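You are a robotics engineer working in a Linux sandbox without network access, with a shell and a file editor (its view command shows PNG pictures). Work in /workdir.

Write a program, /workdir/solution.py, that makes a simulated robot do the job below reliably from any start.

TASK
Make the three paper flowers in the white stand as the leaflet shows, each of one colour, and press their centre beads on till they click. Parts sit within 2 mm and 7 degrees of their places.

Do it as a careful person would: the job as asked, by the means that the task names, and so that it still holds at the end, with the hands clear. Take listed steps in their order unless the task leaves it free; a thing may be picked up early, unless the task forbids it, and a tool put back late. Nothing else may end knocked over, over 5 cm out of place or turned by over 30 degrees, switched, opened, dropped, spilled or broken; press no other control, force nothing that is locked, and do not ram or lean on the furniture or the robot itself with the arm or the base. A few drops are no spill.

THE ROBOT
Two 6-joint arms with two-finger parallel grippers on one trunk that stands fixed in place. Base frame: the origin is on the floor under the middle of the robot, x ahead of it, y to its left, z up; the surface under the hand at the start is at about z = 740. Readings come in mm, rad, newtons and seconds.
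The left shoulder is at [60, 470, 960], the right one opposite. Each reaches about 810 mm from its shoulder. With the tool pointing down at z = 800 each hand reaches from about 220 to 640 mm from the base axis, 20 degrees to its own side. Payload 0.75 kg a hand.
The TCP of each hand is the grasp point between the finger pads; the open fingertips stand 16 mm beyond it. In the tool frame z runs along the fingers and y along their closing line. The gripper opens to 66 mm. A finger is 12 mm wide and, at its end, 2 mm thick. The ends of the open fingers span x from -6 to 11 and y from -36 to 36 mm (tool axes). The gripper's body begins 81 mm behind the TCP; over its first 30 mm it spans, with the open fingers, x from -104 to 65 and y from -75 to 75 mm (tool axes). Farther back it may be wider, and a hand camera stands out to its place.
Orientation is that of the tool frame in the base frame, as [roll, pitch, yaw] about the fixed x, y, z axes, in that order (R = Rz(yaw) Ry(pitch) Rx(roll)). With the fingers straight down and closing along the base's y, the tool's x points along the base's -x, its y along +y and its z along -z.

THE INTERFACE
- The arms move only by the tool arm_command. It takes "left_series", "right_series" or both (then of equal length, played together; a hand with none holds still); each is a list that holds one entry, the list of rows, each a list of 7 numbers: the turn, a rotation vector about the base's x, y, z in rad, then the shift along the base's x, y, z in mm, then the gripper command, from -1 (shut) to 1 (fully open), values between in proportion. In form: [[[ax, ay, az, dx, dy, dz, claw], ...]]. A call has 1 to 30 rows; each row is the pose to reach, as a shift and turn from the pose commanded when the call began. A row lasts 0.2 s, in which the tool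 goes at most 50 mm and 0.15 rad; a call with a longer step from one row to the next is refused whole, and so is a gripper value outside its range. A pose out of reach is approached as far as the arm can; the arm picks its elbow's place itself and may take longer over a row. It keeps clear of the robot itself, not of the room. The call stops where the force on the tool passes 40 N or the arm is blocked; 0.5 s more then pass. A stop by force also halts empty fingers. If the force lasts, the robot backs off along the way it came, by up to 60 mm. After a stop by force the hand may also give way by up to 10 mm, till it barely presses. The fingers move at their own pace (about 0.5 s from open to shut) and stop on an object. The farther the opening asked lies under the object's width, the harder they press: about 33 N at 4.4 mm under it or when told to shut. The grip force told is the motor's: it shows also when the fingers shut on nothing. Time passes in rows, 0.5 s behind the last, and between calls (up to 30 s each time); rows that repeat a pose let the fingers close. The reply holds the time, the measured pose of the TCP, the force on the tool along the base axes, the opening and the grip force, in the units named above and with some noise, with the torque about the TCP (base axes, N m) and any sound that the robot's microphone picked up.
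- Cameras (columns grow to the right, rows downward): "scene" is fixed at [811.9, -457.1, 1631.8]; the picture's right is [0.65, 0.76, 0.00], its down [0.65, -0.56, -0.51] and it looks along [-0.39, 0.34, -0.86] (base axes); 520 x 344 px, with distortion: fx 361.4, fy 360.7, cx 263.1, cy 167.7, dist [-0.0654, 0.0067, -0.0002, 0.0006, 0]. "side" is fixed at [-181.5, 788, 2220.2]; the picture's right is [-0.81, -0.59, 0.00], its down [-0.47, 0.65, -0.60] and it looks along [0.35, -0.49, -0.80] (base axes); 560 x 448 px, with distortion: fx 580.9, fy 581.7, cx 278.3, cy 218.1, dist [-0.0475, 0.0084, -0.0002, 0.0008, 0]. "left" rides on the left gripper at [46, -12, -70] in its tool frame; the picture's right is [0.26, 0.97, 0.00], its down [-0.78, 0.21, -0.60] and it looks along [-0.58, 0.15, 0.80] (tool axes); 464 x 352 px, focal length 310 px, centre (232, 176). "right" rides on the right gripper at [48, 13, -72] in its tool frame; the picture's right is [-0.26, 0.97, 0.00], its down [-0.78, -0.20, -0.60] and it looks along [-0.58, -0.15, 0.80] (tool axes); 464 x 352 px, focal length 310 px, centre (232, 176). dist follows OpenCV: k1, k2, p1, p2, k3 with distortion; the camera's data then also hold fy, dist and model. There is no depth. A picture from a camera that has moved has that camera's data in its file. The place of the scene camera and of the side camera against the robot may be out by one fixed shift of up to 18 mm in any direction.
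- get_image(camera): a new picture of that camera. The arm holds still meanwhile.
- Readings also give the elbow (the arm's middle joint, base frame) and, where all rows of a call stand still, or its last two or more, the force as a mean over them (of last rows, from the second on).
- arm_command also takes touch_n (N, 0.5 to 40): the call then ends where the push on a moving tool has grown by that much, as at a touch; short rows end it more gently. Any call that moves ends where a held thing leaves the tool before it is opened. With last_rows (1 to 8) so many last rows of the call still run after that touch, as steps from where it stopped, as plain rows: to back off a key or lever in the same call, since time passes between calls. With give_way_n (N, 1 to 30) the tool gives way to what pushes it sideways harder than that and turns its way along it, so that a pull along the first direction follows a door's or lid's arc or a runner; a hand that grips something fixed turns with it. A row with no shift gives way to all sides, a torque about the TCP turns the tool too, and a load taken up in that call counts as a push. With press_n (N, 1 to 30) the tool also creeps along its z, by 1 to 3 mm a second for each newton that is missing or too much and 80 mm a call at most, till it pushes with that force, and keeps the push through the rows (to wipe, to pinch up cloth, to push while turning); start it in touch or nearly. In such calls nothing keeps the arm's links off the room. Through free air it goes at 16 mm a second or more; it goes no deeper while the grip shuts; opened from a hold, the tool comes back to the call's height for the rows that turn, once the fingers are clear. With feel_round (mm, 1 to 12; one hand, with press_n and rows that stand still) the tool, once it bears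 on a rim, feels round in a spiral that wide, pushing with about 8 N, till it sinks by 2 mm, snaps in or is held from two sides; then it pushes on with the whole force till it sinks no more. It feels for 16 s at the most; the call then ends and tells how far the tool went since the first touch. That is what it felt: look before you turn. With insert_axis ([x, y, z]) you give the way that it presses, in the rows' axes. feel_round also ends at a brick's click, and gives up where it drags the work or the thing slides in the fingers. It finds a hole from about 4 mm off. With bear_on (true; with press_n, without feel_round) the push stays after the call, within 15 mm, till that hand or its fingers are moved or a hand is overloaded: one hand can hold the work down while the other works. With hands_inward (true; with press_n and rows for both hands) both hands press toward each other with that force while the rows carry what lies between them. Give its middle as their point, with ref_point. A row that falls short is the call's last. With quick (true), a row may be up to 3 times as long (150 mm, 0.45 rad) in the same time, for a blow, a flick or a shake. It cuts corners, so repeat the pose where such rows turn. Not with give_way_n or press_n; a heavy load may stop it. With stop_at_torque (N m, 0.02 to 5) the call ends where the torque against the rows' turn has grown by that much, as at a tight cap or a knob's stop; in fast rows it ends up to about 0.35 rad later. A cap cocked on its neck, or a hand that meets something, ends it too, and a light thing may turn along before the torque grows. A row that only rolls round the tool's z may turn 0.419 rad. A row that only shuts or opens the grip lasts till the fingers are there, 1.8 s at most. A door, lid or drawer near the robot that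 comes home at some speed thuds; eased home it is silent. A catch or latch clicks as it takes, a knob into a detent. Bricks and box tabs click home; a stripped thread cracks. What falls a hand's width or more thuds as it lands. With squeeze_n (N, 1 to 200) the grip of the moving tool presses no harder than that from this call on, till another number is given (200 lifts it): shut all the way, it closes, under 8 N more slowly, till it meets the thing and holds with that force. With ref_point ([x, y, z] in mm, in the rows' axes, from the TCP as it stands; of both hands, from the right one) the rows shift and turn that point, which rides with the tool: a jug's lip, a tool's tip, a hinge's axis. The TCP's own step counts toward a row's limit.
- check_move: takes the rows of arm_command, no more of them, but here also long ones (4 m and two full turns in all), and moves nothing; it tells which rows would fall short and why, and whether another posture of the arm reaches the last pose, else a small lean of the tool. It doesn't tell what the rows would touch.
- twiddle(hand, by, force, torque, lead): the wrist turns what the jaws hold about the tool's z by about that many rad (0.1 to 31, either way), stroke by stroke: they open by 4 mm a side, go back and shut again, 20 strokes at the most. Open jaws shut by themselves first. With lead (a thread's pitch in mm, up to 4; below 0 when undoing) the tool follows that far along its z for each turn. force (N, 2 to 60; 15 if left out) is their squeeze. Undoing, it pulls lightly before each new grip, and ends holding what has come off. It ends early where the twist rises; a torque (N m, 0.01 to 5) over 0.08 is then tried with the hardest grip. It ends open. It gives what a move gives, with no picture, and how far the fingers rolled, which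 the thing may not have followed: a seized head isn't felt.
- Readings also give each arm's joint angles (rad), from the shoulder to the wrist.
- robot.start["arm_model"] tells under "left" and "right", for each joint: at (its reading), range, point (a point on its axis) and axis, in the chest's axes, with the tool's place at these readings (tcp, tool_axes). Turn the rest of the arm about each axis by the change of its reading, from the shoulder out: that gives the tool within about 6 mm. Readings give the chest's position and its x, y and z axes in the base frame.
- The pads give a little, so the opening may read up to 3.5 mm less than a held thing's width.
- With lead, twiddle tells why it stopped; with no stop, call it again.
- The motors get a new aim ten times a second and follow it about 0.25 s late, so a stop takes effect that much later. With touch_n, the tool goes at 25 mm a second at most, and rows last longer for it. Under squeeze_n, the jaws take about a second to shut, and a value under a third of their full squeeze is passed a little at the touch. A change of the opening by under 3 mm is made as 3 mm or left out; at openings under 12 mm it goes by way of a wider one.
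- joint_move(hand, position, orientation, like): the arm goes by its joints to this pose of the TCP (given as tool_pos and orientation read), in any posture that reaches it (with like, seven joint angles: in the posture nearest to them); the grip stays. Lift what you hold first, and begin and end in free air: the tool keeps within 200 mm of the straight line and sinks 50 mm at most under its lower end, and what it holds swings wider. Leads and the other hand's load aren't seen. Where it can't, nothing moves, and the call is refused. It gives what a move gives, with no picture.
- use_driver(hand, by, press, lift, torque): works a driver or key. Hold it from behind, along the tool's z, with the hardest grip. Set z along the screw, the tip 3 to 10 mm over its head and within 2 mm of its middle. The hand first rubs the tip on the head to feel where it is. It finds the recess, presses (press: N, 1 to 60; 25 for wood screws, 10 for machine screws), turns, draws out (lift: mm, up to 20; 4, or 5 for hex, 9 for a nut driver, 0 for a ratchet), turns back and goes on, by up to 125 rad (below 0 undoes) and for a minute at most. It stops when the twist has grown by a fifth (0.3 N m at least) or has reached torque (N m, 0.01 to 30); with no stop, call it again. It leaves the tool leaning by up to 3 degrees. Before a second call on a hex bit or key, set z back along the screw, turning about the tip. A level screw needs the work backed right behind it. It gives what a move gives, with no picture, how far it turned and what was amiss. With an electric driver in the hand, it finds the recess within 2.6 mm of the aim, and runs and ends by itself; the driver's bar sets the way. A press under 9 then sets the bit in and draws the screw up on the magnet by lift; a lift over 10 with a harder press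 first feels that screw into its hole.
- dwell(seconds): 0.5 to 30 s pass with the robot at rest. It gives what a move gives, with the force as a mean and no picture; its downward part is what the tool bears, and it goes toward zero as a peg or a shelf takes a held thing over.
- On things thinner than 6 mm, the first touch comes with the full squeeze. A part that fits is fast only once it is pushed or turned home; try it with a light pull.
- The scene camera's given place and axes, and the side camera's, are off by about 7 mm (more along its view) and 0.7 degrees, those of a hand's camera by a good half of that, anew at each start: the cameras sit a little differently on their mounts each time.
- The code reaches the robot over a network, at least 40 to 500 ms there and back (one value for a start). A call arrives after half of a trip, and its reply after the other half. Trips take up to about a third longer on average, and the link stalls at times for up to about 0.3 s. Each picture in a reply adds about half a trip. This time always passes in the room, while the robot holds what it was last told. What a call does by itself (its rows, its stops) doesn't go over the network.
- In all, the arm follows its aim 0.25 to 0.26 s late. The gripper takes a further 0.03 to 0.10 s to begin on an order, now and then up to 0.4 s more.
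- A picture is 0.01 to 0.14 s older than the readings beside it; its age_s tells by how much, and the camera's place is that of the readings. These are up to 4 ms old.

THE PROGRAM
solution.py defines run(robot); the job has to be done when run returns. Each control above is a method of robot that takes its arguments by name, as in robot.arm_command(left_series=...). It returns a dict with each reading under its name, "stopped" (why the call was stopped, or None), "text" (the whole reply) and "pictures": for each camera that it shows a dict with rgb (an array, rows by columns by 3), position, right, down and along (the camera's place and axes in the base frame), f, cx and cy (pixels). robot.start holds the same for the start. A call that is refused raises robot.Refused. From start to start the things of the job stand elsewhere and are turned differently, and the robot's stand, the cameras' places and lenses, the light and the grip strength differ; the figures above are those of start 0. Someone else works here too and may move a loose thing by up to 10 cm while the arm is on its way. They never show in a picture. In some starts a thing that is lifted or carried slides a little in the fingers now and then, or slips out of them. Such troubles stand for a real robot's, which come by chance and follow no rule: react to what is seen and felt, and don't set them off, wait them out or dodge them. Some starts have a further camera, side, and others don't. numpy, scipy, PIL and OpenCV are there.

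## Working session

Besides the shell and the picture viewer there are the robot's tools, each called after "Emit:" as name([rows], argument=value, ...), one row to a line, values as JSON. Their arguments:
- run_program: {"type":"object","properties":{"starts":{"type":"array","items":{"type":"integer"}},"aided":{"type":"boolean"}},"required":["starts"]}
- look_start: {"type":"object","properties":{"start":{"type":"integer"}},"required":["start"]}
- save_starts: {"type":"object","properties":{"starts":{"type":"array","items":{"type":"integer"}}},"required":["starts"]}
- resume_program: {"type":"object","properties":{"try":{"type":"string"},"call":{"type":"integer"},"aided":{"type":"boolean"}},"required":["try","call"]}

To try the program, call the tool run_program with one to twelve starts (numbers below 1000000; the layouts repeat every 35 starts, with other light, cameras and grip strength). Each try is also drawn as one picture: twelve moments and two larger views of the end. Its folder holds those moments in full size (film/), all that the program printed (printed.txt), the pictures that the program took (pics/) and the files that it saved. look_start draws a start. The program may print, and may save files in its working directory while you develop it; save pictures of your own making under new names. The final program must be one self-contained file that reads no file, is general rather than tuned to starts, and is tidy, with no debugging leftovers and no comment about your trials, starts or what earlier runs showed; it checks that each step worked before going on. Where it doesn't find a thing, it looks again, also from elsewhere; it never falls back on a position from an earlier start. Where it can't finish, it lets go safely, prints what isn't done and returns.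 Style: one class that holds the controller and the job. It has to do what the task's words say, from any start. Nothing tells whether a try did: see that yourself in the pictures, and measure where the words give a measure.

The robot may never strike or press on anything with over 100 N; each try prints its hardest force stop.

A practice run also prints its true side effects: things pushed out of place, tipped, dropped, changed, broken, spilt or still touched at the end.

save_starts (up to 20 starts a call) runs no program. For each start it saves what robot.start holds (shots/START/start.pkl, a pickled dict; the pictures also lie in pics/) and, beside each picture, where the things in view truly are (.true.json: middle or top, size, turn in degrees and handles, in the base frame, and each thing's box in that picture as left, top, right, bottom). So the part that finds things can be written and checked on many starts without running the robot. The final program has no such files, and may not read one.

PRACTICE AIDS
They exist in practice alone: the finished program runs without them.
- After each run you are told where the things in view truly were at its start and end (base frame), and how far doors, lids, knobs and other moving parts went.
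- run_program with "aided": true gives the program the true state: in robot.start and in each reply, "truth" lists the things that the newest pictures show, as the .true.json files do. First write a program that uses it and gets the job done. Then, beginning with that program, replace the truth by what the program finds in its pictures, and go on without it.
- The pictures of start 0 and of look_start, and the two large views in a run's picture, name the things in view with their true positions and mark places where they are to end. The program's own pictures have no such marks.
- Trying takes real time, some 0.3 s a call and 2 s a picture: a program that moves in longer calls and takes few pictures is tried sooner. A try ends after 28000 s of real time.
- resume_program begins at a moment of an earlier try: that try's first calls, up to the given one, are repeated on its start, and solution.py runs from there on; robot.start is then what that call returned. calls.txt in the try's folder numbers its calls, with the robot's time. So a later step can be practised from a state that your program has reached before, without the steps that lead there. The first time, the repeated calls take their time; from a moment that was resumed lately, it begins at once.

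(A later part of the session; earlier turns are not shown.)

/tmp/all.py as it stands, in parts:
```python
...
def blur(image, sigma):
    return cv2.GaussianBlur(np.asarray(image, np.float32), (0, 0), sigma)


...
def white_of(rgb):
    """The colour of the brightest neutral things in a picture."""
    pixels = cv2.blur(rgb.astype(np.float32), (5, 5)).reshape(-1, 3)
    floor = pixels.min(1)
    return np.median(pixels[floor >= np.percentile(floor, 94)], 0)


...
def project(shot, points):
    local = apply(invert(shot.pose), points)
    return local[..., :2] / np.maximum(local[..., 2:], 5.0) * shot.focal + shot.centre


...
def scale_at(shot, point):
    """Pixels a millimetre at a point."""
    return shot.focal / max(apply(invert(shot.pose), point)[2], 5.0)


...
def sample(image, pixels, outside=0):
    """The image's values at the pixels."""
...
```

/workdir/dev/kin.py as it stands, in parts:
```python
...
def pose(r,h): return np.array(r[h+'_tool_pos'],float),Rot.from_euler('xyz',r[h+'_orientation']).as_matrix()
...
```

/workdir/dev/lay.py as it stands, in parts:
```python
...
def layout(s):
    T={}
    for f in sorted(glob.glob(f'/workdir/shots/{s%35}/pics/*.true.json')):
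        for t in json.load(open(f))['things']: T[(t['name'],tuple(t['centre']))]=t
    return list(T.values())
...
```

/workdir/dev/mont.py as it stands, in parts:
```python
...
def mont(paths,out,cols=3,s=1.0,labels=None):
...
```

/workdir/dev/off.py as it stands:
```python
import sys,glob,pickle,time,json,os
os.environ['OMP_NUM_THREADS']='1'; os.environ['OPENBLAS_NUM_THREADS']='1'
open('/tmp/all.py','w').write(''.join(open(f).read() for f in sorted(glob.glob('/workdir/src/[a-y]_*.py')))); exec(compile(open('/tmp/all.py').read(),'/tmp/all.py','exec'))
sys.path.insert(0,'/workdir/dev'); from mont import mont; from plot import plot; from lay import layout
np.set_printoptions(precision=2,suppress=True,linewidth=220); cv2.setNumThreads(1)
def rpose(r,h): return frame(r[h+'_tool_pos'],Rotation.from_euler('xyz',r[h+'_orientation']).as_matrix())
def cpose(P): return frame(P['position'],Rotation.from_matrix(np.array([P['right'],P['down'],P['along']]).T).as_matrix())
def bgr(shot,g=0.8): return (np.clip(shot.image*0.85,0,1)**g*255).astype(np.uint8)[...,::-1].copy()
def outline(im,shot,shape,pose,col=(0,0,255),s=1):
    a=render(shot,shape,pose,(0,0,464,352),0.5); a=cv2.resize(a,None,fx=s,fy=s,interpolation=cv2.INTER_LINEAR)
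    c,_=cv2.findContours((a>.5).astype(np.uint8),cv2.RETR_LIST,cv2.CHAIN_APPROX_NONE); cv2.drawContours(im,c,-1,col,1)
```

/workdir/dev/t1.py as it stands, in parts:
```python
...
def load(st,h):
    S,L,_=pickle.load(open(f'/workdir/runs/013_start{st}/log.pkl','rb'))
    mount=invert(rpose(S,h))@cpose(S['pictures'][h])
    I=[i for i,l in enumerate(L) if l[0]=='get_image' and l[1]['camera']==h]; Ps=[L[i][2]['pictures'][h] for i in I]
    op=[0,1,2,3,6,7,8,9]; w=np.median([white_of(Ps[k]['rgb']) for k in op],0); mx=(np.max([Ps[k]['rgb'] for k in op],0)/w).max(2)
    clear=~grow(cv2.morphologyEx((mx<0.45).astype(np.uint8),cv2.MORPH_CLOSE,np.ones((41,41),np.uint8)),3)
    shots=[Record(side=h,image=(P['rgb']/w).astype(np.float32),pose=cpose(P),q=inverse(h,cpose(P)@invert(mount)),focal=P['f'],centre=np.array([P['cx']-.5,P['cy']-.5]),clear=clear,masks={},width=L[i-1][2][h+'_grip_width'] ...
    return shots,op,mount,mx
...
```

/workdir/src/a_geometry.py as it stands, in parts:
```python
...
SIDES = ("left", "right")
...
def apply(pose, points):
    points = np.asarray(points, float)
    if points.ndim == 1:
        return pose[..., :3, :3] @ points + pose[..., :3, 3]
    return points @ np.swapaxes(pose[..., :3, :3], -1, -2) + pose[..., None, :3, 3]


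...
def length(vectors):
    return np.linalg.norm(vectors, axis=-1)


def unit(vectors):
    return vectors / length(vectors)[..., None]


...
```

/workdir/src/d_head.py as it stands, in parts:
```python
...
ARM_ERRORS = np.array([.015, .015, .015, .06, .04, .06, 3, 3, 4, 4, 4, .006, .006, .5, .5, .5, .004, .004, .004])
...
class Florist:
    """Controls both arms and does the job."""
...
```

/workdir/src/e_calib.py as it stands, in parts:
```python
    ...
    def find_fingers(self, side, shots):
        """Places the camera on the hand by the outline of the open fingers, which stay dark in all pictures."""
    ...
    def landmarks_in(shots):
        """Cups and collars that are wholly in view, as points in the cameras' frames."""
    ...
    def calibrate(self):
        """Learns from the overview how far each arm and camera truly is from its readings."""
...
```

Emit:
run_program(starts=[0,1,3,5,8,13,14,18,26,33])

```text
start 0: the program ran to its end; ended at 80 s after 46 calls; force stops 0; side effects: none; picture: runs/015_start0/film.png
truly, at the start (base frame, mm): white flower stand middle [457.0, -30.0, 763.0], turned -87.0 degrees; moss card middle [382.0, -300.0, 757.0], turned -90.0 degrees; flower stem middle [585.0, -385.0, 811.0], turned -90.0 degrees; leaf collar middle [693.0, -280.0, 744.0], turned -164.0 degrees; large petal cup middle [471.0, 254.0, 754.0], turned 89.0 degrees; middle petal cup middle [413.0, 342.0, 754.0], turned -77.0 degrees; small petal cup middle [631.0, 329.0, 754.0], turned 91.0 degrees; flower stem middle [515.0, -385.0, 811.0], turned -90.0 degrees; leaf collar middle [515.0, -300.0, 752.0], turned -90.0 degrees; large petal cup middle [610.0, 73.0, 746.0], turned 174.0 degrees; middle petal cup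 middle [458.0, 143.0, 754.0], turned -44.0 degrees; small petal cup middle [408.0, 260.0, 754.0], turned -49.0 degrees; flower stem middle [445.0, -385.0, 811.0], turned -90.0 degrees; leaf collar middle [502.0, -227.0, 752.0], turned 176.0 degrees; large petal cup middle [377.0, 130.0, 751.0], turned 54.0 degrees; middle petal cup middle [584.0, 249.0, 754.0], turned -55.0 degrees
truly, at the end (base frame, mm): white flower stand middle [457.0, -30.0, 763.0], turned -87.0 degrees; moss card middle [382.0, -300.0, 757.0], turned -90.0 degrees; flower stem middle [585.0, -385.0, 811.0], turned -90.0 degrees; leaf collar middle [693.0, -280.0, 744.0], turned -164.0 degrees; large petal cup middle [471.0, 254.0, 754.0], turned 89.0 degrees; middle petal cup middle [413.0, 342.0, 754.0], turned -77.0 degrees; small petal cup middle [631.0, 329.0, 754.0], turned 91.0 degrees; flower stem middle [515.0, -385.0, 811.0], turned -90.0 degrees; leaf collar middle [515.0, -300.0, 752.0], turned -90.0 degrees; large petal cup middle [610.0, 73.0, 746.0], turned 174.0 degrees; middle petal cup middle [458.0, 143.0, 754.0], turned -44.0 degrees; small petal cup middle [408.0, 260.0, 754.0], turned -49.0 degrees; flower stem middle [445.0, -385.0, 811.0], turned -90.0 degrees; leaf collar middle [502.0, -227.0, 752.0], turned 176.0 degrees; large petal cup middle [377.0, 130.0, 751.0], turned 54.0 degrees; middle petal cup middle [584.0, 249.0, 754.0], turned -55.0 degrees
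real s 146 cpu 2

start 1: the program ran to its end; ended at 83 s after 46 calls; force stops 0; side effects: none; picture: runs/015_start1/film.png
truly, at the start (base frame, mm): white flower stand middle [431.0, 81.0, 763.0], turned -89.0 degrees; moss card middle [332.0, -200.0, 757.0], turned -90.0 degrees; flower stem middle [535.0, -285.0, 811.0], turned -90.0 degrees; leaf collar middle [533.0, -50.0, 744.0], turned -22.0 degrees; large petal cup middle [440.0, 350.0, 754.0], turned -90.0 degrees; middle petal cup middle [351.0, 467.0, 754.0], turned -50.0 degrees; small petal cup middle [729.0, 389.0, 746.0], turned -27.0 degrees; flower stem middle [465.0, -285.0, 811.0], turned -90.0 degrees; leaf collar middle [475.0, -137.0, 752.0], turned -176.0 degrees; large petal cup middle [528.0, 432.0, 754.0], turned -79.0 degrees; middle petal cup middle [475.0, 263.0, 754.0], turned 31.0 degrees; small petal cup middle [352.0, 350.0, 754.0], turned -45.0 degrees; flower stem middle [395.0, -285.0, 811.0], turned -90.0 degrees; leaf collar middle [294.0, -11.0, 744.0], turned 136.0 degrees; large petal cup middle [311.0, 220.0, 753.0], turned 37.0 degrees; middle petal cup middle [528.0, 350.0, 754.0], turned -51.0 degrees
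truly, at the end (base frame, mm): white flower stand middle [431.0, 81.0, 763.0], turned -89.0 degrees; moss card middle [332.0, -200.0, 757.0], turned -90.0 degrees; flower stem middle [535.0, -285.0, 811.0], turned -90.0 degrees; leaf collar middle [533.0, -50.0, 744.0], turned -22.0 degrees; large petal cup middle [440.0, 350.0, 754.0], turned -90.0 degrees; middle petal cup middle [351.0, 467.0, 754.0], turned -50.0 degrees; small petal cup middle [729.0, 389.0, 746.0], turned -27.0 degrees; flower stem middle [465.0, -285.0, 811.0], turned -90.0 degrees; leaf collar middle [475.0, -137.0, 752.0], turned -176.0 degrees; large petal cup middle [528.0, 432.0, 754.0], turned -79.0 degrees; middle petal cup middle [475.0, 263.0, 754.0], turned 31.0 degrees; small petal cup middle [352.0, 350.0, 754.0], turned -45.0 degrees; flower stem middle [395.0, -285.0, 811.0], turned -90.0 degrees; leaf collar middle [294.0, -11.0, 744.0], turned 136.0 degrees; large petal cup middle [311.0, 220.0, 753.0], turned 37.0 degrees; middle petal cup middle [528.0, 350.0, 754.0], turned -51.0 degrees
real s 152 cpu 2

start 3: the program ran to its end; ended at 67 s after 46 calls; force stops 0; side effects: none; picture: runs/015_start3/film.png
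truly, at the start (base frame, mm): white flower stand middle [483.0, 3.0, 763.0], turned 164.0 degrees; moss card middle [352.0, -304.0, 757.0], turned -90.0 degrees; flower stem middle [554.0, -389.0, 811.0], turned -90.0 degrees; leaf collar middle [588.0, -332.0, 752.0], turned 25.0 degrees; large petal cup middle [490.0, 250.0, 754.0], turned -90.0 degrees; middle petal cup middle [402.0, 332.0, 754.0], turned -73.0 degrees; small petal cup middle [706.0, 290.0, 746.0], turned 87.0 degrees; flower stem middle [484.0, -389.0, 811.0], turned -90.0 degrees; leaf collar middle [369.0, -133.0, 744.0], turned -156.0 degrees; large petal cup middle [629.0, 334.0, 754.0], turned 78.0 degrees; middle petal cup middle [490.0, 168.0, 754.0], turned -62.0 degrees; small petal cup middle [402.0, 250.0, 754.0], turned -45.0 degrees; flower stem middle [414.0, -389.0, 811.0], turned -90.0 degrees; leaf collar middle [477.0, -285.0, 752.0], turned -17.0 degrees; large petal cup middle [402.0, 168.0, 754.0], turned -68.0 degrees; middle petal cup middle [578.0, 250.0, 754.0], turned -51.0 degrees
truly, at the end (base frame, mm): white flower stand middle [483.0, 3.0, 763.0], turned 164.0 degrees; moss card middle [352.0, -304.0, 757.0], turned -90.0 degrees; flower stem middle [554.0, -389.0, 811.0], turned -90.0 degrees; leaf collar middle [588.0, -332.0, 752.0], turned 25.0 degrees; large petal cup middle [490.0, 250.0, 754.0], turned -90.0 degrees; middle petal cup middle [402.0, 332.0, 754.0], turned -73.0 degrees; small petal cup middle [706.0, 290.0, 746.0], turned 87.0 degrees; flower stem middle [484.0, -389.0, 811.0], turned -90.0 degrees; leaf collar middle [369.0, -133.0, 744.0], turned -156.0 degrees; large petal cup middle [629.0, 334.0, 754.0], turned 78.0 degrees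; middle petal cup middle [490.0, 168.0, 754.0], turned -62.0 degrees; small petal cup middle [402.0, 250.0, 754.0], turned -45.0 degrees; flower stem middle [414.0, -389.0, 811.0], turned -90.0 degrees; leaf collar middle [477.0, -285.0, 752.0], turned -17.0 degrees; large petal cup middle [402.0, 168.0, 754.0], turned -68.0 degrees; middle petal cup middle [578.0, 250.0, 754.0], turned -51.0 degrees
real s 140 cpu 2

start 5: the program ran to its end; ended at 80 s after 46 calls; force stops 0; side effects: none; picture: runs/015_start5/film.png
truly, at the start (base frame, mm): white flower stand middle [483.0, -32.0, 763.0], turned -5.0 degrees; moss card middle [332.0, -300.0, 757.0], turned -90.0 degrees; flower stem middle [535.0, -385.0, 811.0], turned -90.0 degrees; leaf collar middle [584.0, -180.0, 750.0], turned 69.0 degrees; large petal cup middle [440.0, 250.0, 754.0], turned -90.0 degrees; middle petal cup middle [574.0, 350.0, 754.0], turned 54.0 degrees; small petal cup middle [545.0, 75.0, 746.0], turned -175.0 degrees; flower stem middle [465.0, -385.0, 811.0], turned -90.0 degrees; leaf collar middle [465.0, -300.0, 752.0], turned -90.0 degrees; large petal cup middle [735.0, 286.0, 746.0], turned -178.0 degrees; middle petal cup middle [452.0, 142.0, 754.0], turned -63.0 degrees; small petal cup middle [352.0, 250.0, 754.0], turned -45.0 degrees; flower stem middle [395.0, -385.0, 811.0], turned -90.0 degrees; leaf collar middle [461.0, -159.0, 745.0], turned 42.0 degrees; large petal cup middle [317.0, 173.0, 754.0], turned -40.0 degrees; middle petal cup middle [528.0, 250.0, 754.0], turned -51.0 degrees
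truly, at the end (base frame, mm): white flower stand middle [483.0, -32.0, 763.0], turned -5.0 degrees; moss card middle [332.0, -300.0, 757.0], turned -90.0 degrees; flower stem middle [535.0, -385.0, 811.0], turned -90.0 degrees; leaf collar middle [584.0, -180.0, 750.0], turned 69.0 degrees; large petal cup middle [440.0, 250.0, 754.0], turned -90.0 degrees; middle petal cup middle [574.0, 350.0, 754.0], turned 54.0 degrees; small petal cup middle [545.0, 75.0, 746.0], turned -175.0 degrees; flower stem middle [465.0, -385.0, 811.0], turned -90.0 degrees; leaf collar middle [465.0, -300.0, 752.0], turned -90.0 degrees; large petal cup middle [735.0, 286.0, 746.0], turned -178.0 degrees; middle petal cup middle [452.0, 142.0, 754.0], turned -63.0 degrees; small petal cup middle [352.0, 250.0, 754.0], turned -45.0 degrees; flower stem middle [395.0, -385.0, 811.0], turned -90.0 degrees; leaf collar middle [461.0, -159.0, 745.0], turned 42.0 degrees; large petal cup middle [317.0, 173.0, 754.0], turned -40.0 degrees; middle petal cup middle [528.0, 250.0, 754.0], turned -51.0 degrees
real s 151 cpu 2

start 8: the program ran to its end; ended at 74 s after 46 calls; force stops 0; side effects: none; picture: runs/015_start8/film.png
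truly, at the start (base frame, mm): white flower stand middle [497.0, -19.0, 763.0], turned 70.0 degrees; moss card middle [382.0, -300.0, 757.0], turned -90.0 degrees; flower stem middle [585.0, -385.0, 811.0], turned -90.0 degrees; leaf collar middle [637.0, -299.0, 749.0], turned -20.0 degrees; large petal cup middle [387.0, 171.0, 755.0], turned -103.0 degrees; middle petal cup middle [380.0, 358.0, 754.0], turned -90.0 degrees; small petal cup middle [635.0, 164.0, 751.0], turned -92.0 degrees; flower stem middle [515.0, -385.0, 811.0], turned -90.0 degrees; leaf collar middle [516.0, -257.0, 752.0], turned -105.0 degrees; large petal cup middle [738.0, 305.0, 746.0], turned 156.0 degrees; middle petal cup middle [505.0, 141.0, 754.0], turned -39.0 degrees; small petal cup middle [402.0, 250.0, 754.0], turned -45.0 degrees; flower stem middle [445.0, -385.0, 811.0], turned -90.0 degrees; leaf collar middle [374.0, -135.0, 744.0], turned 25.0 degrees; large petal cup middle [340.0, 66.0, 746.0], turned -151.0 degrees; middle petal cup middle [578.0, 250.0, 754.0], turned -51.0 degrees
truly, at the end (base frame, mm): white flower stand middle [497.0, -19.0, 763.0], turned 70.0 degrees; moss card middle [382.0, -300.0, 757.0], turned -90.0 degrees; flower stem middle [585.0, -385.0, 811.0], turned -90.0 degrees; leaf collar middle [637.0, -299.0, 749.0], turned -20.0 degrees; large petal cup middle [387.0, 171.0, 755.0], turned -103.0 degrees; middle petal cup middle [380.0, 358.0, 754.0], turned -90.0 degrees; small petal cup middle [635.0, 164.0, 751.0], turned -92.0 degrees; flower stem middle [515.0, -385.0, 811.0], turned -90.0 degrees; leaf collar middle [516.0, -257.0, 752.0], turned -105.0 degrees; large petal cup middle [738.0, 305.0, 746.0], turned 156.0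 degrees; middle petal cup middle [505.0, 141.0, 754.0], turned -39.0 degrees; small petal cup middle [402.0, 250.0, 754.0], turned -45.0 degrees; flower stem middle [445.0, -385.0, 811.0], turned -90.0 degrees; leaf collar middle [374.0, -135.0, 744.0], turned 25.0 degrees; large petal cup middle [340.0, 66.0, 746.0], turned -151.0 degrees; middle petal cup middle [578.0, 250.0, 754.0], turned -51.0 degrees
real s 136 cpu 2

start 13: the program ran to its end; ended at 68 s after 46 calls; force stops 0; side effects: none; picture: runs/015_start13/film.png
truly, at the start (base frame, mm): white flower stand middle [480.0, -75.0, 763.0], turned -90.0 degrees; moss card middle [371.0, -353.0, 757.0], turned -90.0 degrees; flower stem middle [574.0, -437.0, 811.0], turned -90.0 degrees; leaf collar middle [571.0, -322.0, 752.0], turned 96.0 degrees; large petal cup middle [488.0, 244.0, 754.0], turned -19.0 degrees; middle petal cup middle [402.0, 282.0, 754.0], turned -73.0 degrees; small petal cup middle [669.0, 231.0, 746.0], turned 179.0 degrees; flower stem middle [504.0, -437.0, 811.0], turned -90.0 degrees; leaf collar middle [463.0, -295.0, 752.0], turned -23.0 degrees; large petal cup middle [619.0, 109.0, 754.0], turned 67.0 degrees; middle petal cup middle [584.0, 9.0, 746.0], turned 145.0 degrees; small petal cup middle [402.0, 200.0, 754.0], turned -45.0 degrees; flower stem middle [434.0, -438.0, 811.0], turned -90.0 degrees; leaf collar middle [617.0, -157.0, 744.0], turned 91.0 degrees; large petal cup middle [430.0, 84.0, 754.0], turned -169.0 degrees; middle petal cup middle [578.0, 200.0, 754.0], turned -51.0 degrees
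truly, at the end (base frame, mm): white flower stand middle [480.0, -75.0, 763.0], turned -90.0 degrees; moss card middle [371.0, -353.0, 757.0], turned -90.0 degrees; flower stem middle [574.0, -437.0, 811.0], turned -90.0 degrees; leaf collar middle [571.0, -322.0, 752.0], turned 96.0 degrees; large petal cup middle [488.0, 244.0, 754.0], turned -19.0 degrees; middle petal cup middle [402.0, 282.0, 754.0], turned -73.0 degrees; small petal cup middle [669.0, 231.0, 746.0], turned 179.0 degrees; flower stem middle [504.0, -437.0, 811.0], turned -90.0 degrees; leaf collar middle [463.0, -295.0, 752.0], turned -23.0 degrees; large petal cup middle [619.0, 109.0, 754.0], turned 67.0 degrees; middle petal cup middle [584.0, 9.0, 746.0], turned 145.0 degrees; small petal cup middle [402.0, 200.0, 754.0], turned -45.0 degrees; flower stem middle [434.0, -438.0, 811.0], turned -90.0 degrees; leaf collar middle [617.0, -157.0, 744.0], turned 91.0 degrees; large petal cup middle [430.0, 84.0, 754.0], turned -169.0 degrees; middle petal cup middle [578.0, 200.0, 754.0], turned -51.0 degrees
real s 147 cpu 2

start 14: the program ran to its end; ended at 83 s after 46 calls; force stops 0; side effects: none; picture: runs/015_start14/film.png
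truly, at the start (base frame, mm): white flower stand middle [466.0, 80.0, 763.0], turned -24.0 degrees; moss card middle [332.0, -200.0, 757.0], turned -90.0 degrees; flower stem middle [535.0, -285.0, 811.0], turned -90.0 degrees; leaf collar middle [698.0, -226.0, 744.0], turned 96.0 degrees; large petal cup middle [441.0, 371.0, 755.0], turned -95.0 degrees; middle petal cup middle [308.0, 427.0, 754.0], turned -17.0 degrees; small petal cup middle [525.0, 243.0, 754.0], turned 27.0 degrees; flower stem middle [465.0, -285.0, 811.0], turned -90.0 degrees; leaf collar middle [459.0, -40.0, 744.0], turned 170.0 degrees; large petal cup middle [528.0, 432.0, 754.0], turned -79.0 degrees; middle petal cup middle [391.0, 276.0, 754.0], turned 38.0 degrees; small petal cup middle [352.0, 350.0, 754.0], turned -45.0 degrees; flower stem middle [395.0, -285.0, 811.0], turned -90.0 degrees; leaf collar middle [483.0, -166.0, 752.0], turned -31.0 degrees; large petal cup middle [311.0, 254.0, 754.0], turned 153.0 degrees; middle petal cup middle [528.0, 350.0, 754.0], turned -51.0 degrees
truly, at the end (base frame, mm): white flower stand middle [466.0, 80.0, 763.0], turned -24.0 degrees; moss card middle [332.0, -200.0, 757.0], turned -90.0 degrees; flower stem middle [535.0, -285.0, 811.0], turned -90.0 degrees; leaf collar middle [698.0, -226.0, 744.0], turned 96.0 degrees; large petal cup middle [441.0, 371.0, 755.0], turned -95.0 degrees; middle petal cup middle [308.0, 427.0, 754.0], turned -17.0 degrees; small petal cup middle [525.0, 243.0, 754.0], turned 27.0 degrees; flower stem middle [465.0, -285.0, 811.0], turned -90.0 degrees; leaf collar middle [459.0, -40.0, 744.0], turned 170.0 degrees; large petal cup middle [528.0, 432.0, 754.0], turned -79.0 degrees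; middle petal cup middle [391.0, 276.0, 754.0], turned 38.0 degrees; small petal cup middle [352.0, 350.0, 754.0], turned -45.0 degrees; flower stem middle [395.0, -285.0, 811.0], turned -90.0 degrees; leaf collar middle [483.0, -166.0, 752.0], turned -31.0 degrees; large petal cup middle [311.0, 254.0, 754.0], turned 153.0 degrees; middle petal cup middle [528.0, 350.0, 754.0], turned -51.0 degrees
real s 148 cpu 2

start 18: the program ran to its end; ended at 68 s after 46 calls; force stops 0; side effects: none; picture: runs/015_start18/film.png
truly, at the start (base frame, mm): white flower stand middle [496.0, 79.0, 763.0], turned 47.0 degrees; moss card middle [382.0, -200.0, 757.0], turned -90.0 degrees; flower stem middle [585.0, -285.0, 811.0], turned -90.0 degrees; leaf collar middle [682.0, -202.0, 744.0], turned 14.0 degrees; large petal cup middle [490.0, 350.0, 754.0], turned -90.0 degrees; middle petal cup middle [374.0, 468.0, 754.0], turned 59.0 degrees; small petal cup middle [550.0, 285.0, 754.0], turned -119.0 degrees; flower stem middle [515.0, -285.0, 811.0], turned -90.0 degrees; leaf collar middle [515.0, -200.0, 752.0], turned -90.0 degrees; large petal cup middle [578.0, 432.0, 754.0], turned -79.0 degrees; middle petal cup middle [490.0, 268.0, 754.0], turned -62.0 degrees; small petal cup middle [402.0, 350.0, 754.0], turned -45.0 degrees; flower stem middle [445.0, -285.0, 811.0], turned -90.0 degrees; leaf collar middle [524.0, -127.0, 752.0], turned 159.0 degrees; large petal cup middle [396.0, 241.0, 754.0], turned -149.0 degrees; middle petal cup middle [578.0, 350.0, 754.0], turned -51.0 degrees
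truly, at the end (base frame, mm): white flower stand middle [496.0, 79.0, 763.0], turned 47.0 degrees; moss card middle [382.0, -200.0, 757.0], turned -90.0 degrees; flower stem middle [585.0, -285.0, 811.0], turned -90.0 degrees; leaf collar middle [682.0, -202.0, 744.0], turned 14.0 degrees; large petal cup middle [490.0, 350.0, 754.0], turned -90.0 degrees; middle petal cup middle [374.0, 468.0, 754.0], turned 59.0 degrees; small petal cup middle [550.0, 285.0, 754.0], turned -119.0 degrees; flower stem middle [515.0, -285.0, 811.0], turned -90.0 degrees; leaf collar middle [515.0, -200.0, 752.0], turned -90.0 degrees; large petal cup middle [578.0, 432.0, 754.0], turned -79.0 degrees; middle petal cup middle [490.0, 268.0, 754.0], turned -62.0 degrees; small petal cup middle [402.0, 350.0, 754.0], turned -45.0 degrees; flower stem middle [445.0, -285.0, 811.0], turned -90.0 degrees; leaf collar middle [524.0, -127.0, 752.0], turned 159.0 degrees; large petal cup middle [396.0, 241.0, 754.0], turned -149.0 degrees; middle petal cup middle [578.0, 350.0, 754.0], turned -51.0 degrees
real s 138 cpu 2

start 26: the program ran to its end; ended at 67 s after 46 calls; force stops 0; side effects: none; picture: runs/015_start26/film.png
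truly, at the start (base frame, mm): white flower stand middle [422.0, 105.0, 763.0], turned -177.0 degrees; moss card middle [374.0, -203.0, 757.0], turned -89.0 degrees; flower stem middle [578.0, -286.0, 811.0], turned -89.0 degrees; leaf collar middle [606.0, -201.0, 752.0], turned 112.0 degrees; large petal cup middle [493.0, 353.0, 754.0], turned -93.0 degrees; middle petal cup middle [387.0, 466.0, 754.0], turned -100.0 degrees; small petal cup middle [626.0, 247.0, 754.0], turned 173.0 degrees; flower stem middle [508.0, -287.0, 811.0], turned -89.0 degrees; leaf collar middle [507.0, -202.0, 752.0], turned -89.0 degrees; large petal cup middle [599.0, 172.0, 746.0], turned -158.0 degrees; middle petal cup middle [528.0, 280.0, 754.0], turned -84.0 degrees; small petal cup middle [406.0, 358.0, 754.0], turned -48.0 degrees; flower stem middle [438.0, -288.0, 811.0], turned -89.0 degrees; leaf collar middle [437.0, -203.0, 752.0], turned -89.0 degrees; large petal cup middle [369.0, 228.0, 752.0], turned 19.0 degrees; middle petal cup middle [581.0, 349.0, 754.0], turned -54.0 degrees
truly, at the end (base frame, mm): white flower stand middle [422.0, 105.0, 763.0], turned -177.0 degrees; moss card middle [374.0, -203.0, 757.0], turned -89.0 degrees; flower stem middle [578.0, -286.0, 811.0], turned -89.0 degrees; leaf collar middle [606.0, -201.0, 752.0], turned 112.0 degrees; large petal cup middle [493.0, 353.0, 754.0], turned -93.0 degrees; middle petal cup middle [387.0, 466.0, 754.0], turned -100.0 degrees; small petal cup middle [626.0, 247.0, 754.0], turned 173.0 degrees; flower stem middle [508.0, -287.0, 811.0], turned -89.0 degrees; leaf collar middle [507.0, -202.0, 752.0], turned -89.0 degrees; large petal cup middle [599.0, 172.0, 746.0], turned -158.0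 degrees; middle petal cup middle [528.0, 280.0, 754.0], turned -84.0 degrees; small petal cup middle [406.0, 358.0, 754.0], turned -48.0 degrees; flower stem middle [438.0, -288.0, 811.0], turned -89.0 degrees; leaf collar middle [437.0, -203.0, 752.0], turned -89.0 degrees; large petal cup middle [369.0, 228.0, 752.0], turned 19.0 degrees; middle petal cup middle [581.0, 349.0, 754.0], turned -54.0 degrees
real s 128 cpu 2

start 33: the program ran to its end; ended at 68 s after 46 calls; force stops 0; side effects: none; picture: runs/015_start33/film.png
truly, at the start (base frame, mm): white flower stand middle [470.0, 105.0, 763.0], turned -39.0 degrees; moss card middle [332.0, -200.0, 757.0], turned -90.0 degrees; flower stem middle [535.0, -285.0, 811.0], turned -90.0 degrees; leaf collar middle [516.0, -31.0, 744.0], turned 88.0 degrees; large petal cup middle [440.0, 350.0, 754.0], turned -90.0 degrees; middle petal cup middle [339.0, 460.0, 754.0], turned -116.0 degrees; small petal cup middle [677.0, 346.0, 746.0], turned -84.0 degrees; flower stem middle [465.0, -285.0, 811.0], turned -90.0 degrees; leaf collar middle [465.0, -200.0, 752.0], turned -90.0 degrees; large petal cup middle [528.0, 432.0, 754.0], turned -79.0 degrees; middle petal cup middle [425.0, 276.0, 755.0], turned 18.0 degrees; small petal cup middle [352.0, 350.0, 754.0], turned -45.0 degrees; flower stem middle [395.0, -285.0, 811.0], turned -90.0 degrees; leaf collar middle [406.0, -119.0, 752.0], turned 60.0 degrees; large petal cup middle [303.0, 202.0, 747.0], turned -24.0 degrees; middle petal cup middle [528.0, 350.0, 754.0], turned -51.0 degrees
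truly, at the end (base frame, mm): white flower stand middle [470.0, 105.0, 763.0], turned -39.0 degrees; moss card middle [332.0, -200.0, 757.0], turned -90.0 degrees; flower stem middle [535.0, -285.0, 811.0], turned -90.0 degrees; leaf collar middle [516.0, -31.0, 744.0], turned 88.0 degrees; large petal cup middle [440.0, 350.0, 754.0], turned -90.0 degrees; middle petal cup middle [339.0, 460.0, 754.0], turned -116.0 degrees; small petal cup middle [677.0, 346.0, 746.0], turned -84.0 degrees; flower stem middle [465.0, -285.0, 811.0], turned -90.0 degrees; leaf collar middle [465.0, -200.0, 752.0], turned -90.0 degrees; large petal cup middle [528.0, 432.0, 754.0], turned -79.0 degrees; middle petal cup middle [425.0, 276.0, 755.0], turned 18.0 degrees; small petal cup middle [352.0, 350.0, 754.0], turned -45.0 degrees; flower stem middle [395.0, -285.0, 811.0], turned -90.0 degrees; leaf collar middle [406.0, -119.0, 752.0], turned 60.0 degrees; large petal cup middle [303.0, 202.0, 747.0], turned -24.0 degrees; middle petal cup middle [528.0, 350.0, 754.0], turned -51.0 degrees
real s 143 cpu 2
```

```bash
cd /workdir; cat > dev/t10.py <<'E'
exec(open('/workdir/dev/off.py').read())
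for st in map(int,sys.argv[1:]):
    t0=time.time(); F=Florist.__new__(Florist); F.__dict__=pickle.load(open(f'/workdir/runs/015_start{st}/state.pkl','rb'))
    for h in SIDES:
        sh=[s for s in F.overview if s.side==h]; w=np.median([white_of(s.image) for s in sh],0); F.arms[h].white=F.arms[h].white*w
        for s in sh: s.image/=w
        if not F.find_fingers(h,sh): print('fingers?')
    ok=F.calibrate(); print(st,ok,round(time.time()-t0))
    for h in SIDES: print('  ',h,(F.arms[h].errors*ARM_ERRORS*np.where(ARM_ERRORS<.1,1e3,1)).round(0).astype(int))
    TR=np.array([t['centre'] for t in layout(st)]); E={h:[] for h in SIDES}
    for m in F.landmarks_in(F.overview):
        p=apply(m.shot.pose,m.local); j=np.argmin(length(TR-p)); r=unit(p-m.shot.pose[:3,3]); e=TR[j]-p
        if length(e)<25: E[m.shot.side].append(e-r*(e@r))
    print('   lateral err',[(len(E[h]),np.mean(E[h],0).round(1).tolist(),np.std(E[h],0).round(1).tolist()) for h in SIDES])
    pickle.dump(F.__dict__,open(f'/tmp/F{st}.pkl','wb'))
E
python3 dev/t10.py 0 1 3 5 8 > /tmp/v1.txt 2>&1 & python3 dev/t10.py 13 14 18 26 33 > /tmp/v2.txt 2>&1; wait; cat /tmp/v1.txt /tmp/v2.txt
```

```text
0 True 16
   left [-8 -5  1 15 37 13  1  0  1 -2  0  4  2  1  0  0  4  1  0]
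   right [ 21  10  -4 -77  31 -42  -2   2  -1   2   3  -5  -3   0   0   0   0   1   0]
   lateral err [(51, [4.7, 2.0, 0.9], [1.1, 0.7, 1.2]), (29, [4.8, 1.6, 1.4], [0.9, 1.1, 1.0])]
1 True 19
   left [ -7  -5   0  -9 -22 -19  -1   1   0   0   0  -3   1   0   0   0   3   0   0]
   right [  3   0  -2 -34  23  57   0   0   0   0   1  -3   1   0   0   0   2  -1   0]
   lateral err [(37, [-2.9, 5.4, -0.7], [1.3, 1.3, 1.4]), (21, [-2.0, 4.6, 1.2], [1.9, 1.4, 1.0])]
3 True 23
   left [ 6 -1  1  5 30 42  1  1  1  1  2  1  0  0  0  0  0 -3  0]
   right [  2  -8   5  17 -16 -53   0   1  -1  -1   2   1   2   0   0   0  -1  -4   0]
   lateral err [(54, [1.1, -4.3, 0.3], [1.1, 1.1, 1.0]), (30, [0.4, -2.8, -0.9], [1.9, 0.7, 0.8])]
5 True 13
   left [  6  -8   6 -28 -11  44   0   1   0   0   3  -1   4   0  -1   0  -4   0   0]
   right [ -4   2  -8   1  18 -23  -1   0   0   0   1   3   0   0   0   0   5   4   0]
   lateral err [(44, [-1.4, 2.3, -0.8], [0.6, 0.5, 0.7]), (31, [-0.8, 1.7, 0.3], [1.1, 0.6, 0.5])]
8 True 12
   left [  39    0    5 -136  -24  -18   -1    0    3    0    3   -5   -4    0    0    0   -3    3    0]
   right [ -3   2   4 -14 -16  43  -2   0  -3   0   2   3  -1   0   0   0   4   0   0]
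   lateral err [(39, [-2.6, 6.3, -1.3], [1.3, 1.1, 1.4]), (26, [-1.4, 4.7, 1.2], [2.3, 1.1, 1.2])]
13 True 17
   left [ 6  8  2 -9 39 -7  2  2  0  2  4 -4 -4  1  0  0 -1  6  0]
   right [ -2  -1  -1  13  18 -10   0   0   0  -2   2   2   3   0   0   0   5  -5   0]
   lateral err [(44, [4.5, -0.6, 1.1], [1.1, 0.9, 1.2]), (34, [4.3, -0.8, 0.8], [1.0, 0.6, 0.8])]
14 True 14
   left [ 15  -8   6 -47  10  20   1   0   2   2   0  -3   1   0   0   0  -2  -1   0]
   right [  5   2 -10 -15  13  -5   0   0  -2  -2   1   3   4   0   0   0  -2   2   0]
   lateral err [(42, [1.4, 0.7, 0.1], [0.5, 0.3, 0.4]), (24, [1.1, 0.5, 0.4], [0.5, 0.6, 0.4])]
18 True 17
   left [  7  -2  -1 -18  24  69   0   1   0   3   1  -2  -1   0   0   0  -7   0   0]
   right [-11  -2  -1  48  11  47   1   1   0  -3   4   5   5   0   0   0  -2   6   0]
   lateral err [(49, [2.0, -2.3, 0.4], [0.7, 0.6, 0.8]), (28, [2.0, -1.8, -0.5], [0.7, 0.5, 0.7])]
26 True 12
   left [ -9   2 -10  21 -27  14   3   2   0  -1   3   2   4   1   0   0  -1   1   0]
   right [ 11   1  -6 -66  11  -8   1   2   0   1   0   0   3   0   0   0  -1   2   0]
   lateral err [(41, [-7.8, 2.5, -2.4], [1.9, 1.2, 2.2]), (24, [-6.3, 4.1, -1.1], [2.5, 1.5, 1.4])]
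33 True 18
   left [-13  -2   5  57  35 -13   1   0  -1   0   2   4   0   0   0   0   1  -7   0]
   right [  -2    2   -3   24   32 -122    2    1    1    0    3    0    1    0    0    0    2   -6   -1]
   lateral err [(48, [6.7, -3.9, 0.8], [1.6, 1.1, 1.9]), (21, [5.9, -3.2, -0.3], [1.5, 1.2, 1.2])]
```

```bash
cd /workdir; cat >> dev/off.py <<'E'
def loadF(st,path=None):
    F=Florist.__new__(Florist); F.__dict__=pickle.load(open(path or f'/tmp/F{st}.pkl','rb')); return F
E
cat > dev/t11.py <<'E'
exec(open('/workdir/dev/off.py').read())
X,Y=np.meshgrid(np.arange(840,200,-2.),np.arange(560,-560,-2.),indexing='ij'); ims=[]
for st in (0,1,3,5,8,13,14,18,26,33):
    F=loadF(st); P=np.stack([X,Y,X*0+746],-1); st_=[]
    for s in F.overview:
        px=project(s,P.reshape(-1,3)); v=sample(s.image,px); v[~sample(s.clear,px)]=np.nan; st_.append(v.reshape(X.shape+(3,)))
    M=np.nan_to_num(np.nanmedian(st_,0)); ims.append((np.clip(M*.85,0,1)**.8*255).astype(np.uint8)[...,::-1].copy())
    o=[]
    for h in SIDES:
        sh=[s for s in F.overview if s.side==h]; L=layout(st); c=[t for t in L if 'card' in t['name']][0]['centre']
        for name,pts in(('table',np.random.uniform([640,-100,740],[660,100,740],(300,3))),('table2',np.random.uniform([300,c[1]+130,740],[600,c[1]+150,740],(300,3))),('boardR',np.random.uniform([c[0]+40,c[1]-60,748],[c[0]+200,c[1]+100,748],(300,3))),('boardL',np.random.uniform([400,260,748],[520,330,748],(300,3)))):
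            v=np.concatenate([sample(blur(s.image,1),project(s,pts))[sample(s.clear,project(s,pts))] for s in sh])
            if len(v)>50: o.append('%s %s %s'%(h[0],name,np.round(np.median(np.c_[np.log(v[:,[0,2]]/v[:,1:2]),v[:,1]],0),2)))
    print(st,' | '.join(o))
mont(ims,'view/a.png',3,1.1)
E
python3 dev/t11.py 2>/dev/null
```

```text
0 l table [-0.07 -0.02  0.66] | l table2 [-0.07 -0.02  0.75] | l boardR [ 0.   -0.02  1.08] | l boardL [ 0.   -0.    0.94] | r table [-0.07 -0.02  0.69] | r table2 [-0.07 -0.02  0.64] | r boardR [ 0.01 -0.04  0.87] | r boardL [0.01 0.01 0.96]
1 l table [-0.01 -0.09  0.54] | l table2 [-0.01 -0.09  0.55] | l boardR [ 0.07 -0.08  0.79] | l boardL [ 0.   -0.05  0.99] | r table [-0.01 -0.07  0.73] | r table2 [-0.01 -0.08  0.61] | r boardR [ 0.03 -0.05  0.9 ] | r boardL [ 0.01 -0.04  0.99]
3 l table [-0.08 -0.02  0.67] | l table2 [-0.08 -0.02  0.75] | l boardR [-0.   -0.03  1.05] | l boardL [0.   0.   0.93] | r table [-0.07 -0.02  0.77] | r table2 [-0.07 -0.02  0.72] | r boardR [-0.   -0.03  0.99] | r boardL [ 0.01 -0.    0.91]
5 l table [-0.05 -0.04  0.57] | l table2 [-0.06 -0.05  0.5 ] | l boardR [ 0.03 -0.05  0.68] | l boardL [ 0.01 -0.01  1.  ] | r table [-0.07 -0.01  0.68] | r table2 [-0.07 -0.02  0.63] | r boardR [ 0.   -0.02  0.88] | r boardL [-0.02  0.04  1.06]
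8 l table [-0.08 -0.03  0.59] | l table2 [-0.08 -0.03  0.52] | l boardR [ 0.01 -0.03  0.72] | l boardL [ 0.   -0.01  0.98] | r table [-0.06 -0.02  0.76] | r table2 [-0.07 -0.03  0.64] | r boardR [ 0.01 -0.03  0.85] | r boardL [-0.02  0.01  1.13]
13 l table [-0.07 -0.01  0.67] | l table2 [-0.07 -0.01  0.65] | l boardR [ 0.   -0.02  0.95] | l boardL [0.01 0.01 0.86] | r table [-0.05 -0.03  0.73] | r table2 [-0.05 -0.03  0.58] | r boardR [ 0.01 -0.03  0.88] | r boardL [ 0.04 -0.02  0.71]
14 l table [-0.08 -0.02  0.5 ] | l table2 [-0.08 -0.02  0.48] | l boardR [ 0.   -0.02  0.68] | l boardL [ 0.   -0.    0.97] | r table [-0.05 -0.04  0.67] | r table2 [-0.05 -0.04  0.64] | r boardR [ 0.02 -0.04  0.93] | r boardL [0.   0.01 0.99]
18 l table [-0.05 -0.03  0.6 ] | l table2 [-0.05 -0.03  0.5 ] | l boardR [ 0.03 -0.04  0.71] | l boardL [ 0.02 -0.02  0.93] | r table [-0.03 -0.04  0.72] | r table2 [-0.03 -0.04  0.67] | r boardR [ 0.02 -0.04  0.92] | r boardL [ 0.02 -0.01  0.95]
26 l table [-0.08 -0.01  0.59] | l table2 [-0.08 -0.01  0.6 ] | l boardR [ 0.   -0.02  0.84] | l boardL [ 0.01 -0.01  0.93] | r table [-0.06 -0.02  0.67] | r table2 [-0.06 -0.02  0.63] | r boardR [ 0.   -0.03  0.88] | r boardL [0.   0.   1.01]
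33 l table [-0.   -0.    0.61] | l table2 [-0.07 -0.02  0.51] | l boardR [ 0.01 -0.02  0.7 ] | l boardL [ 0.01 -0.01  0.93] | r table [-0.   -0.01  0.76] | r table2 [-0.05 -0.02  0.68] | r boardR [ 0.01 -0.02  0.91] | r boardL [ 0.01 -0.01  0.91]
```

View /workdir/view/a.png

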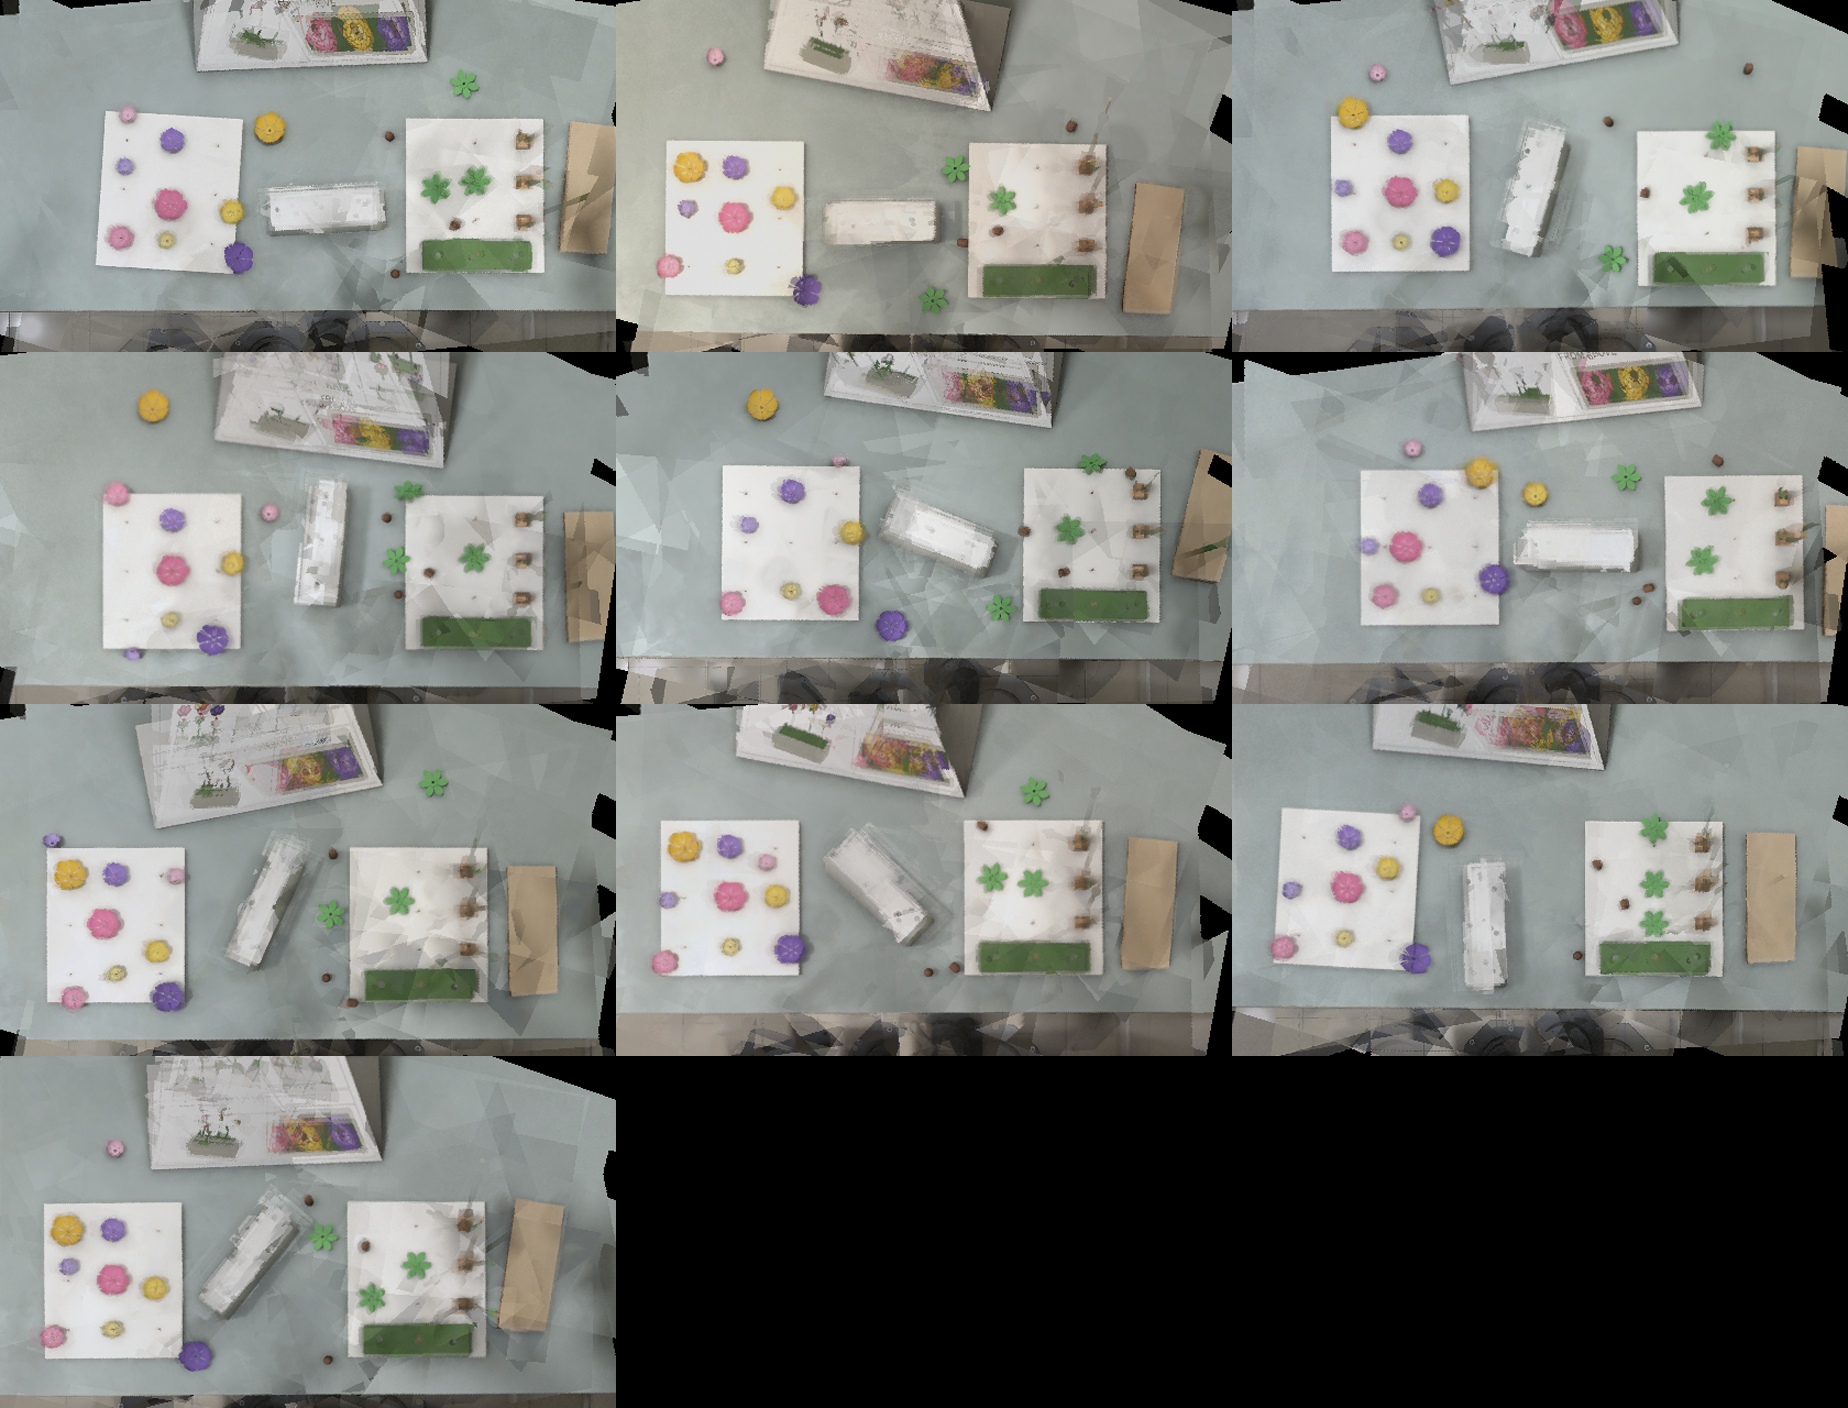

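```bash
cd /workdir; python3 - <<'E'
exec(open('/workdir/dev/off.py').read())
def cr(n,x,y,r,g=.55):
    im=cv2.imread(f'/workdir/runs/007_start0/pics/{n}.png'); im=cv2.copyMakeBorder(im,99,99,99,99,0)[y+99-r:y+99+r,x+99-r:x+99+r]
    return cv2.resize(((im/255.)**g*255).astype(np.uint8),(320,320),interpolation=cv2.INTER_CUBIC)
ims=[cr('010_right',270,246,36),cr('013_right',294,263,30),cr('017_right',168,202,30),cr('020_right',195,25,60),cr('020_right',257,245,22),cr('029_right',428,25,30),cr('025_right',183,120,99),cr('029_right',212,220,60),cr('029_right',207,40,45),cr('010_right',207,98,30)]
for st,x,y in((8,543,-180),(26,362,-183),(13,390,-195),(18,325,-97),(14,330,-107)):
    F=loadF(st); n=0
    sh=sorted([s for s in F.overview if sample(s.clear,project(s,np.array([[x,y,755.]])))[0]],key=lambda s:-scale_at(s,np.array([x,y,755.])))
    for s in sh[:1]:
        u,v=project(s,np.array([x,y,755.])).astype(int); im=cv2.copyMakeBorder(bgr(s,.55),99,99,99,99,0)[v+59:v+139,u+59:u+139]; ims.append(cv2.resize(im,(320,320),interpolation=cv2.INTER_CUBIC))
mont(ims,'view/a.png',5)
E
```

```text
(no output)
```

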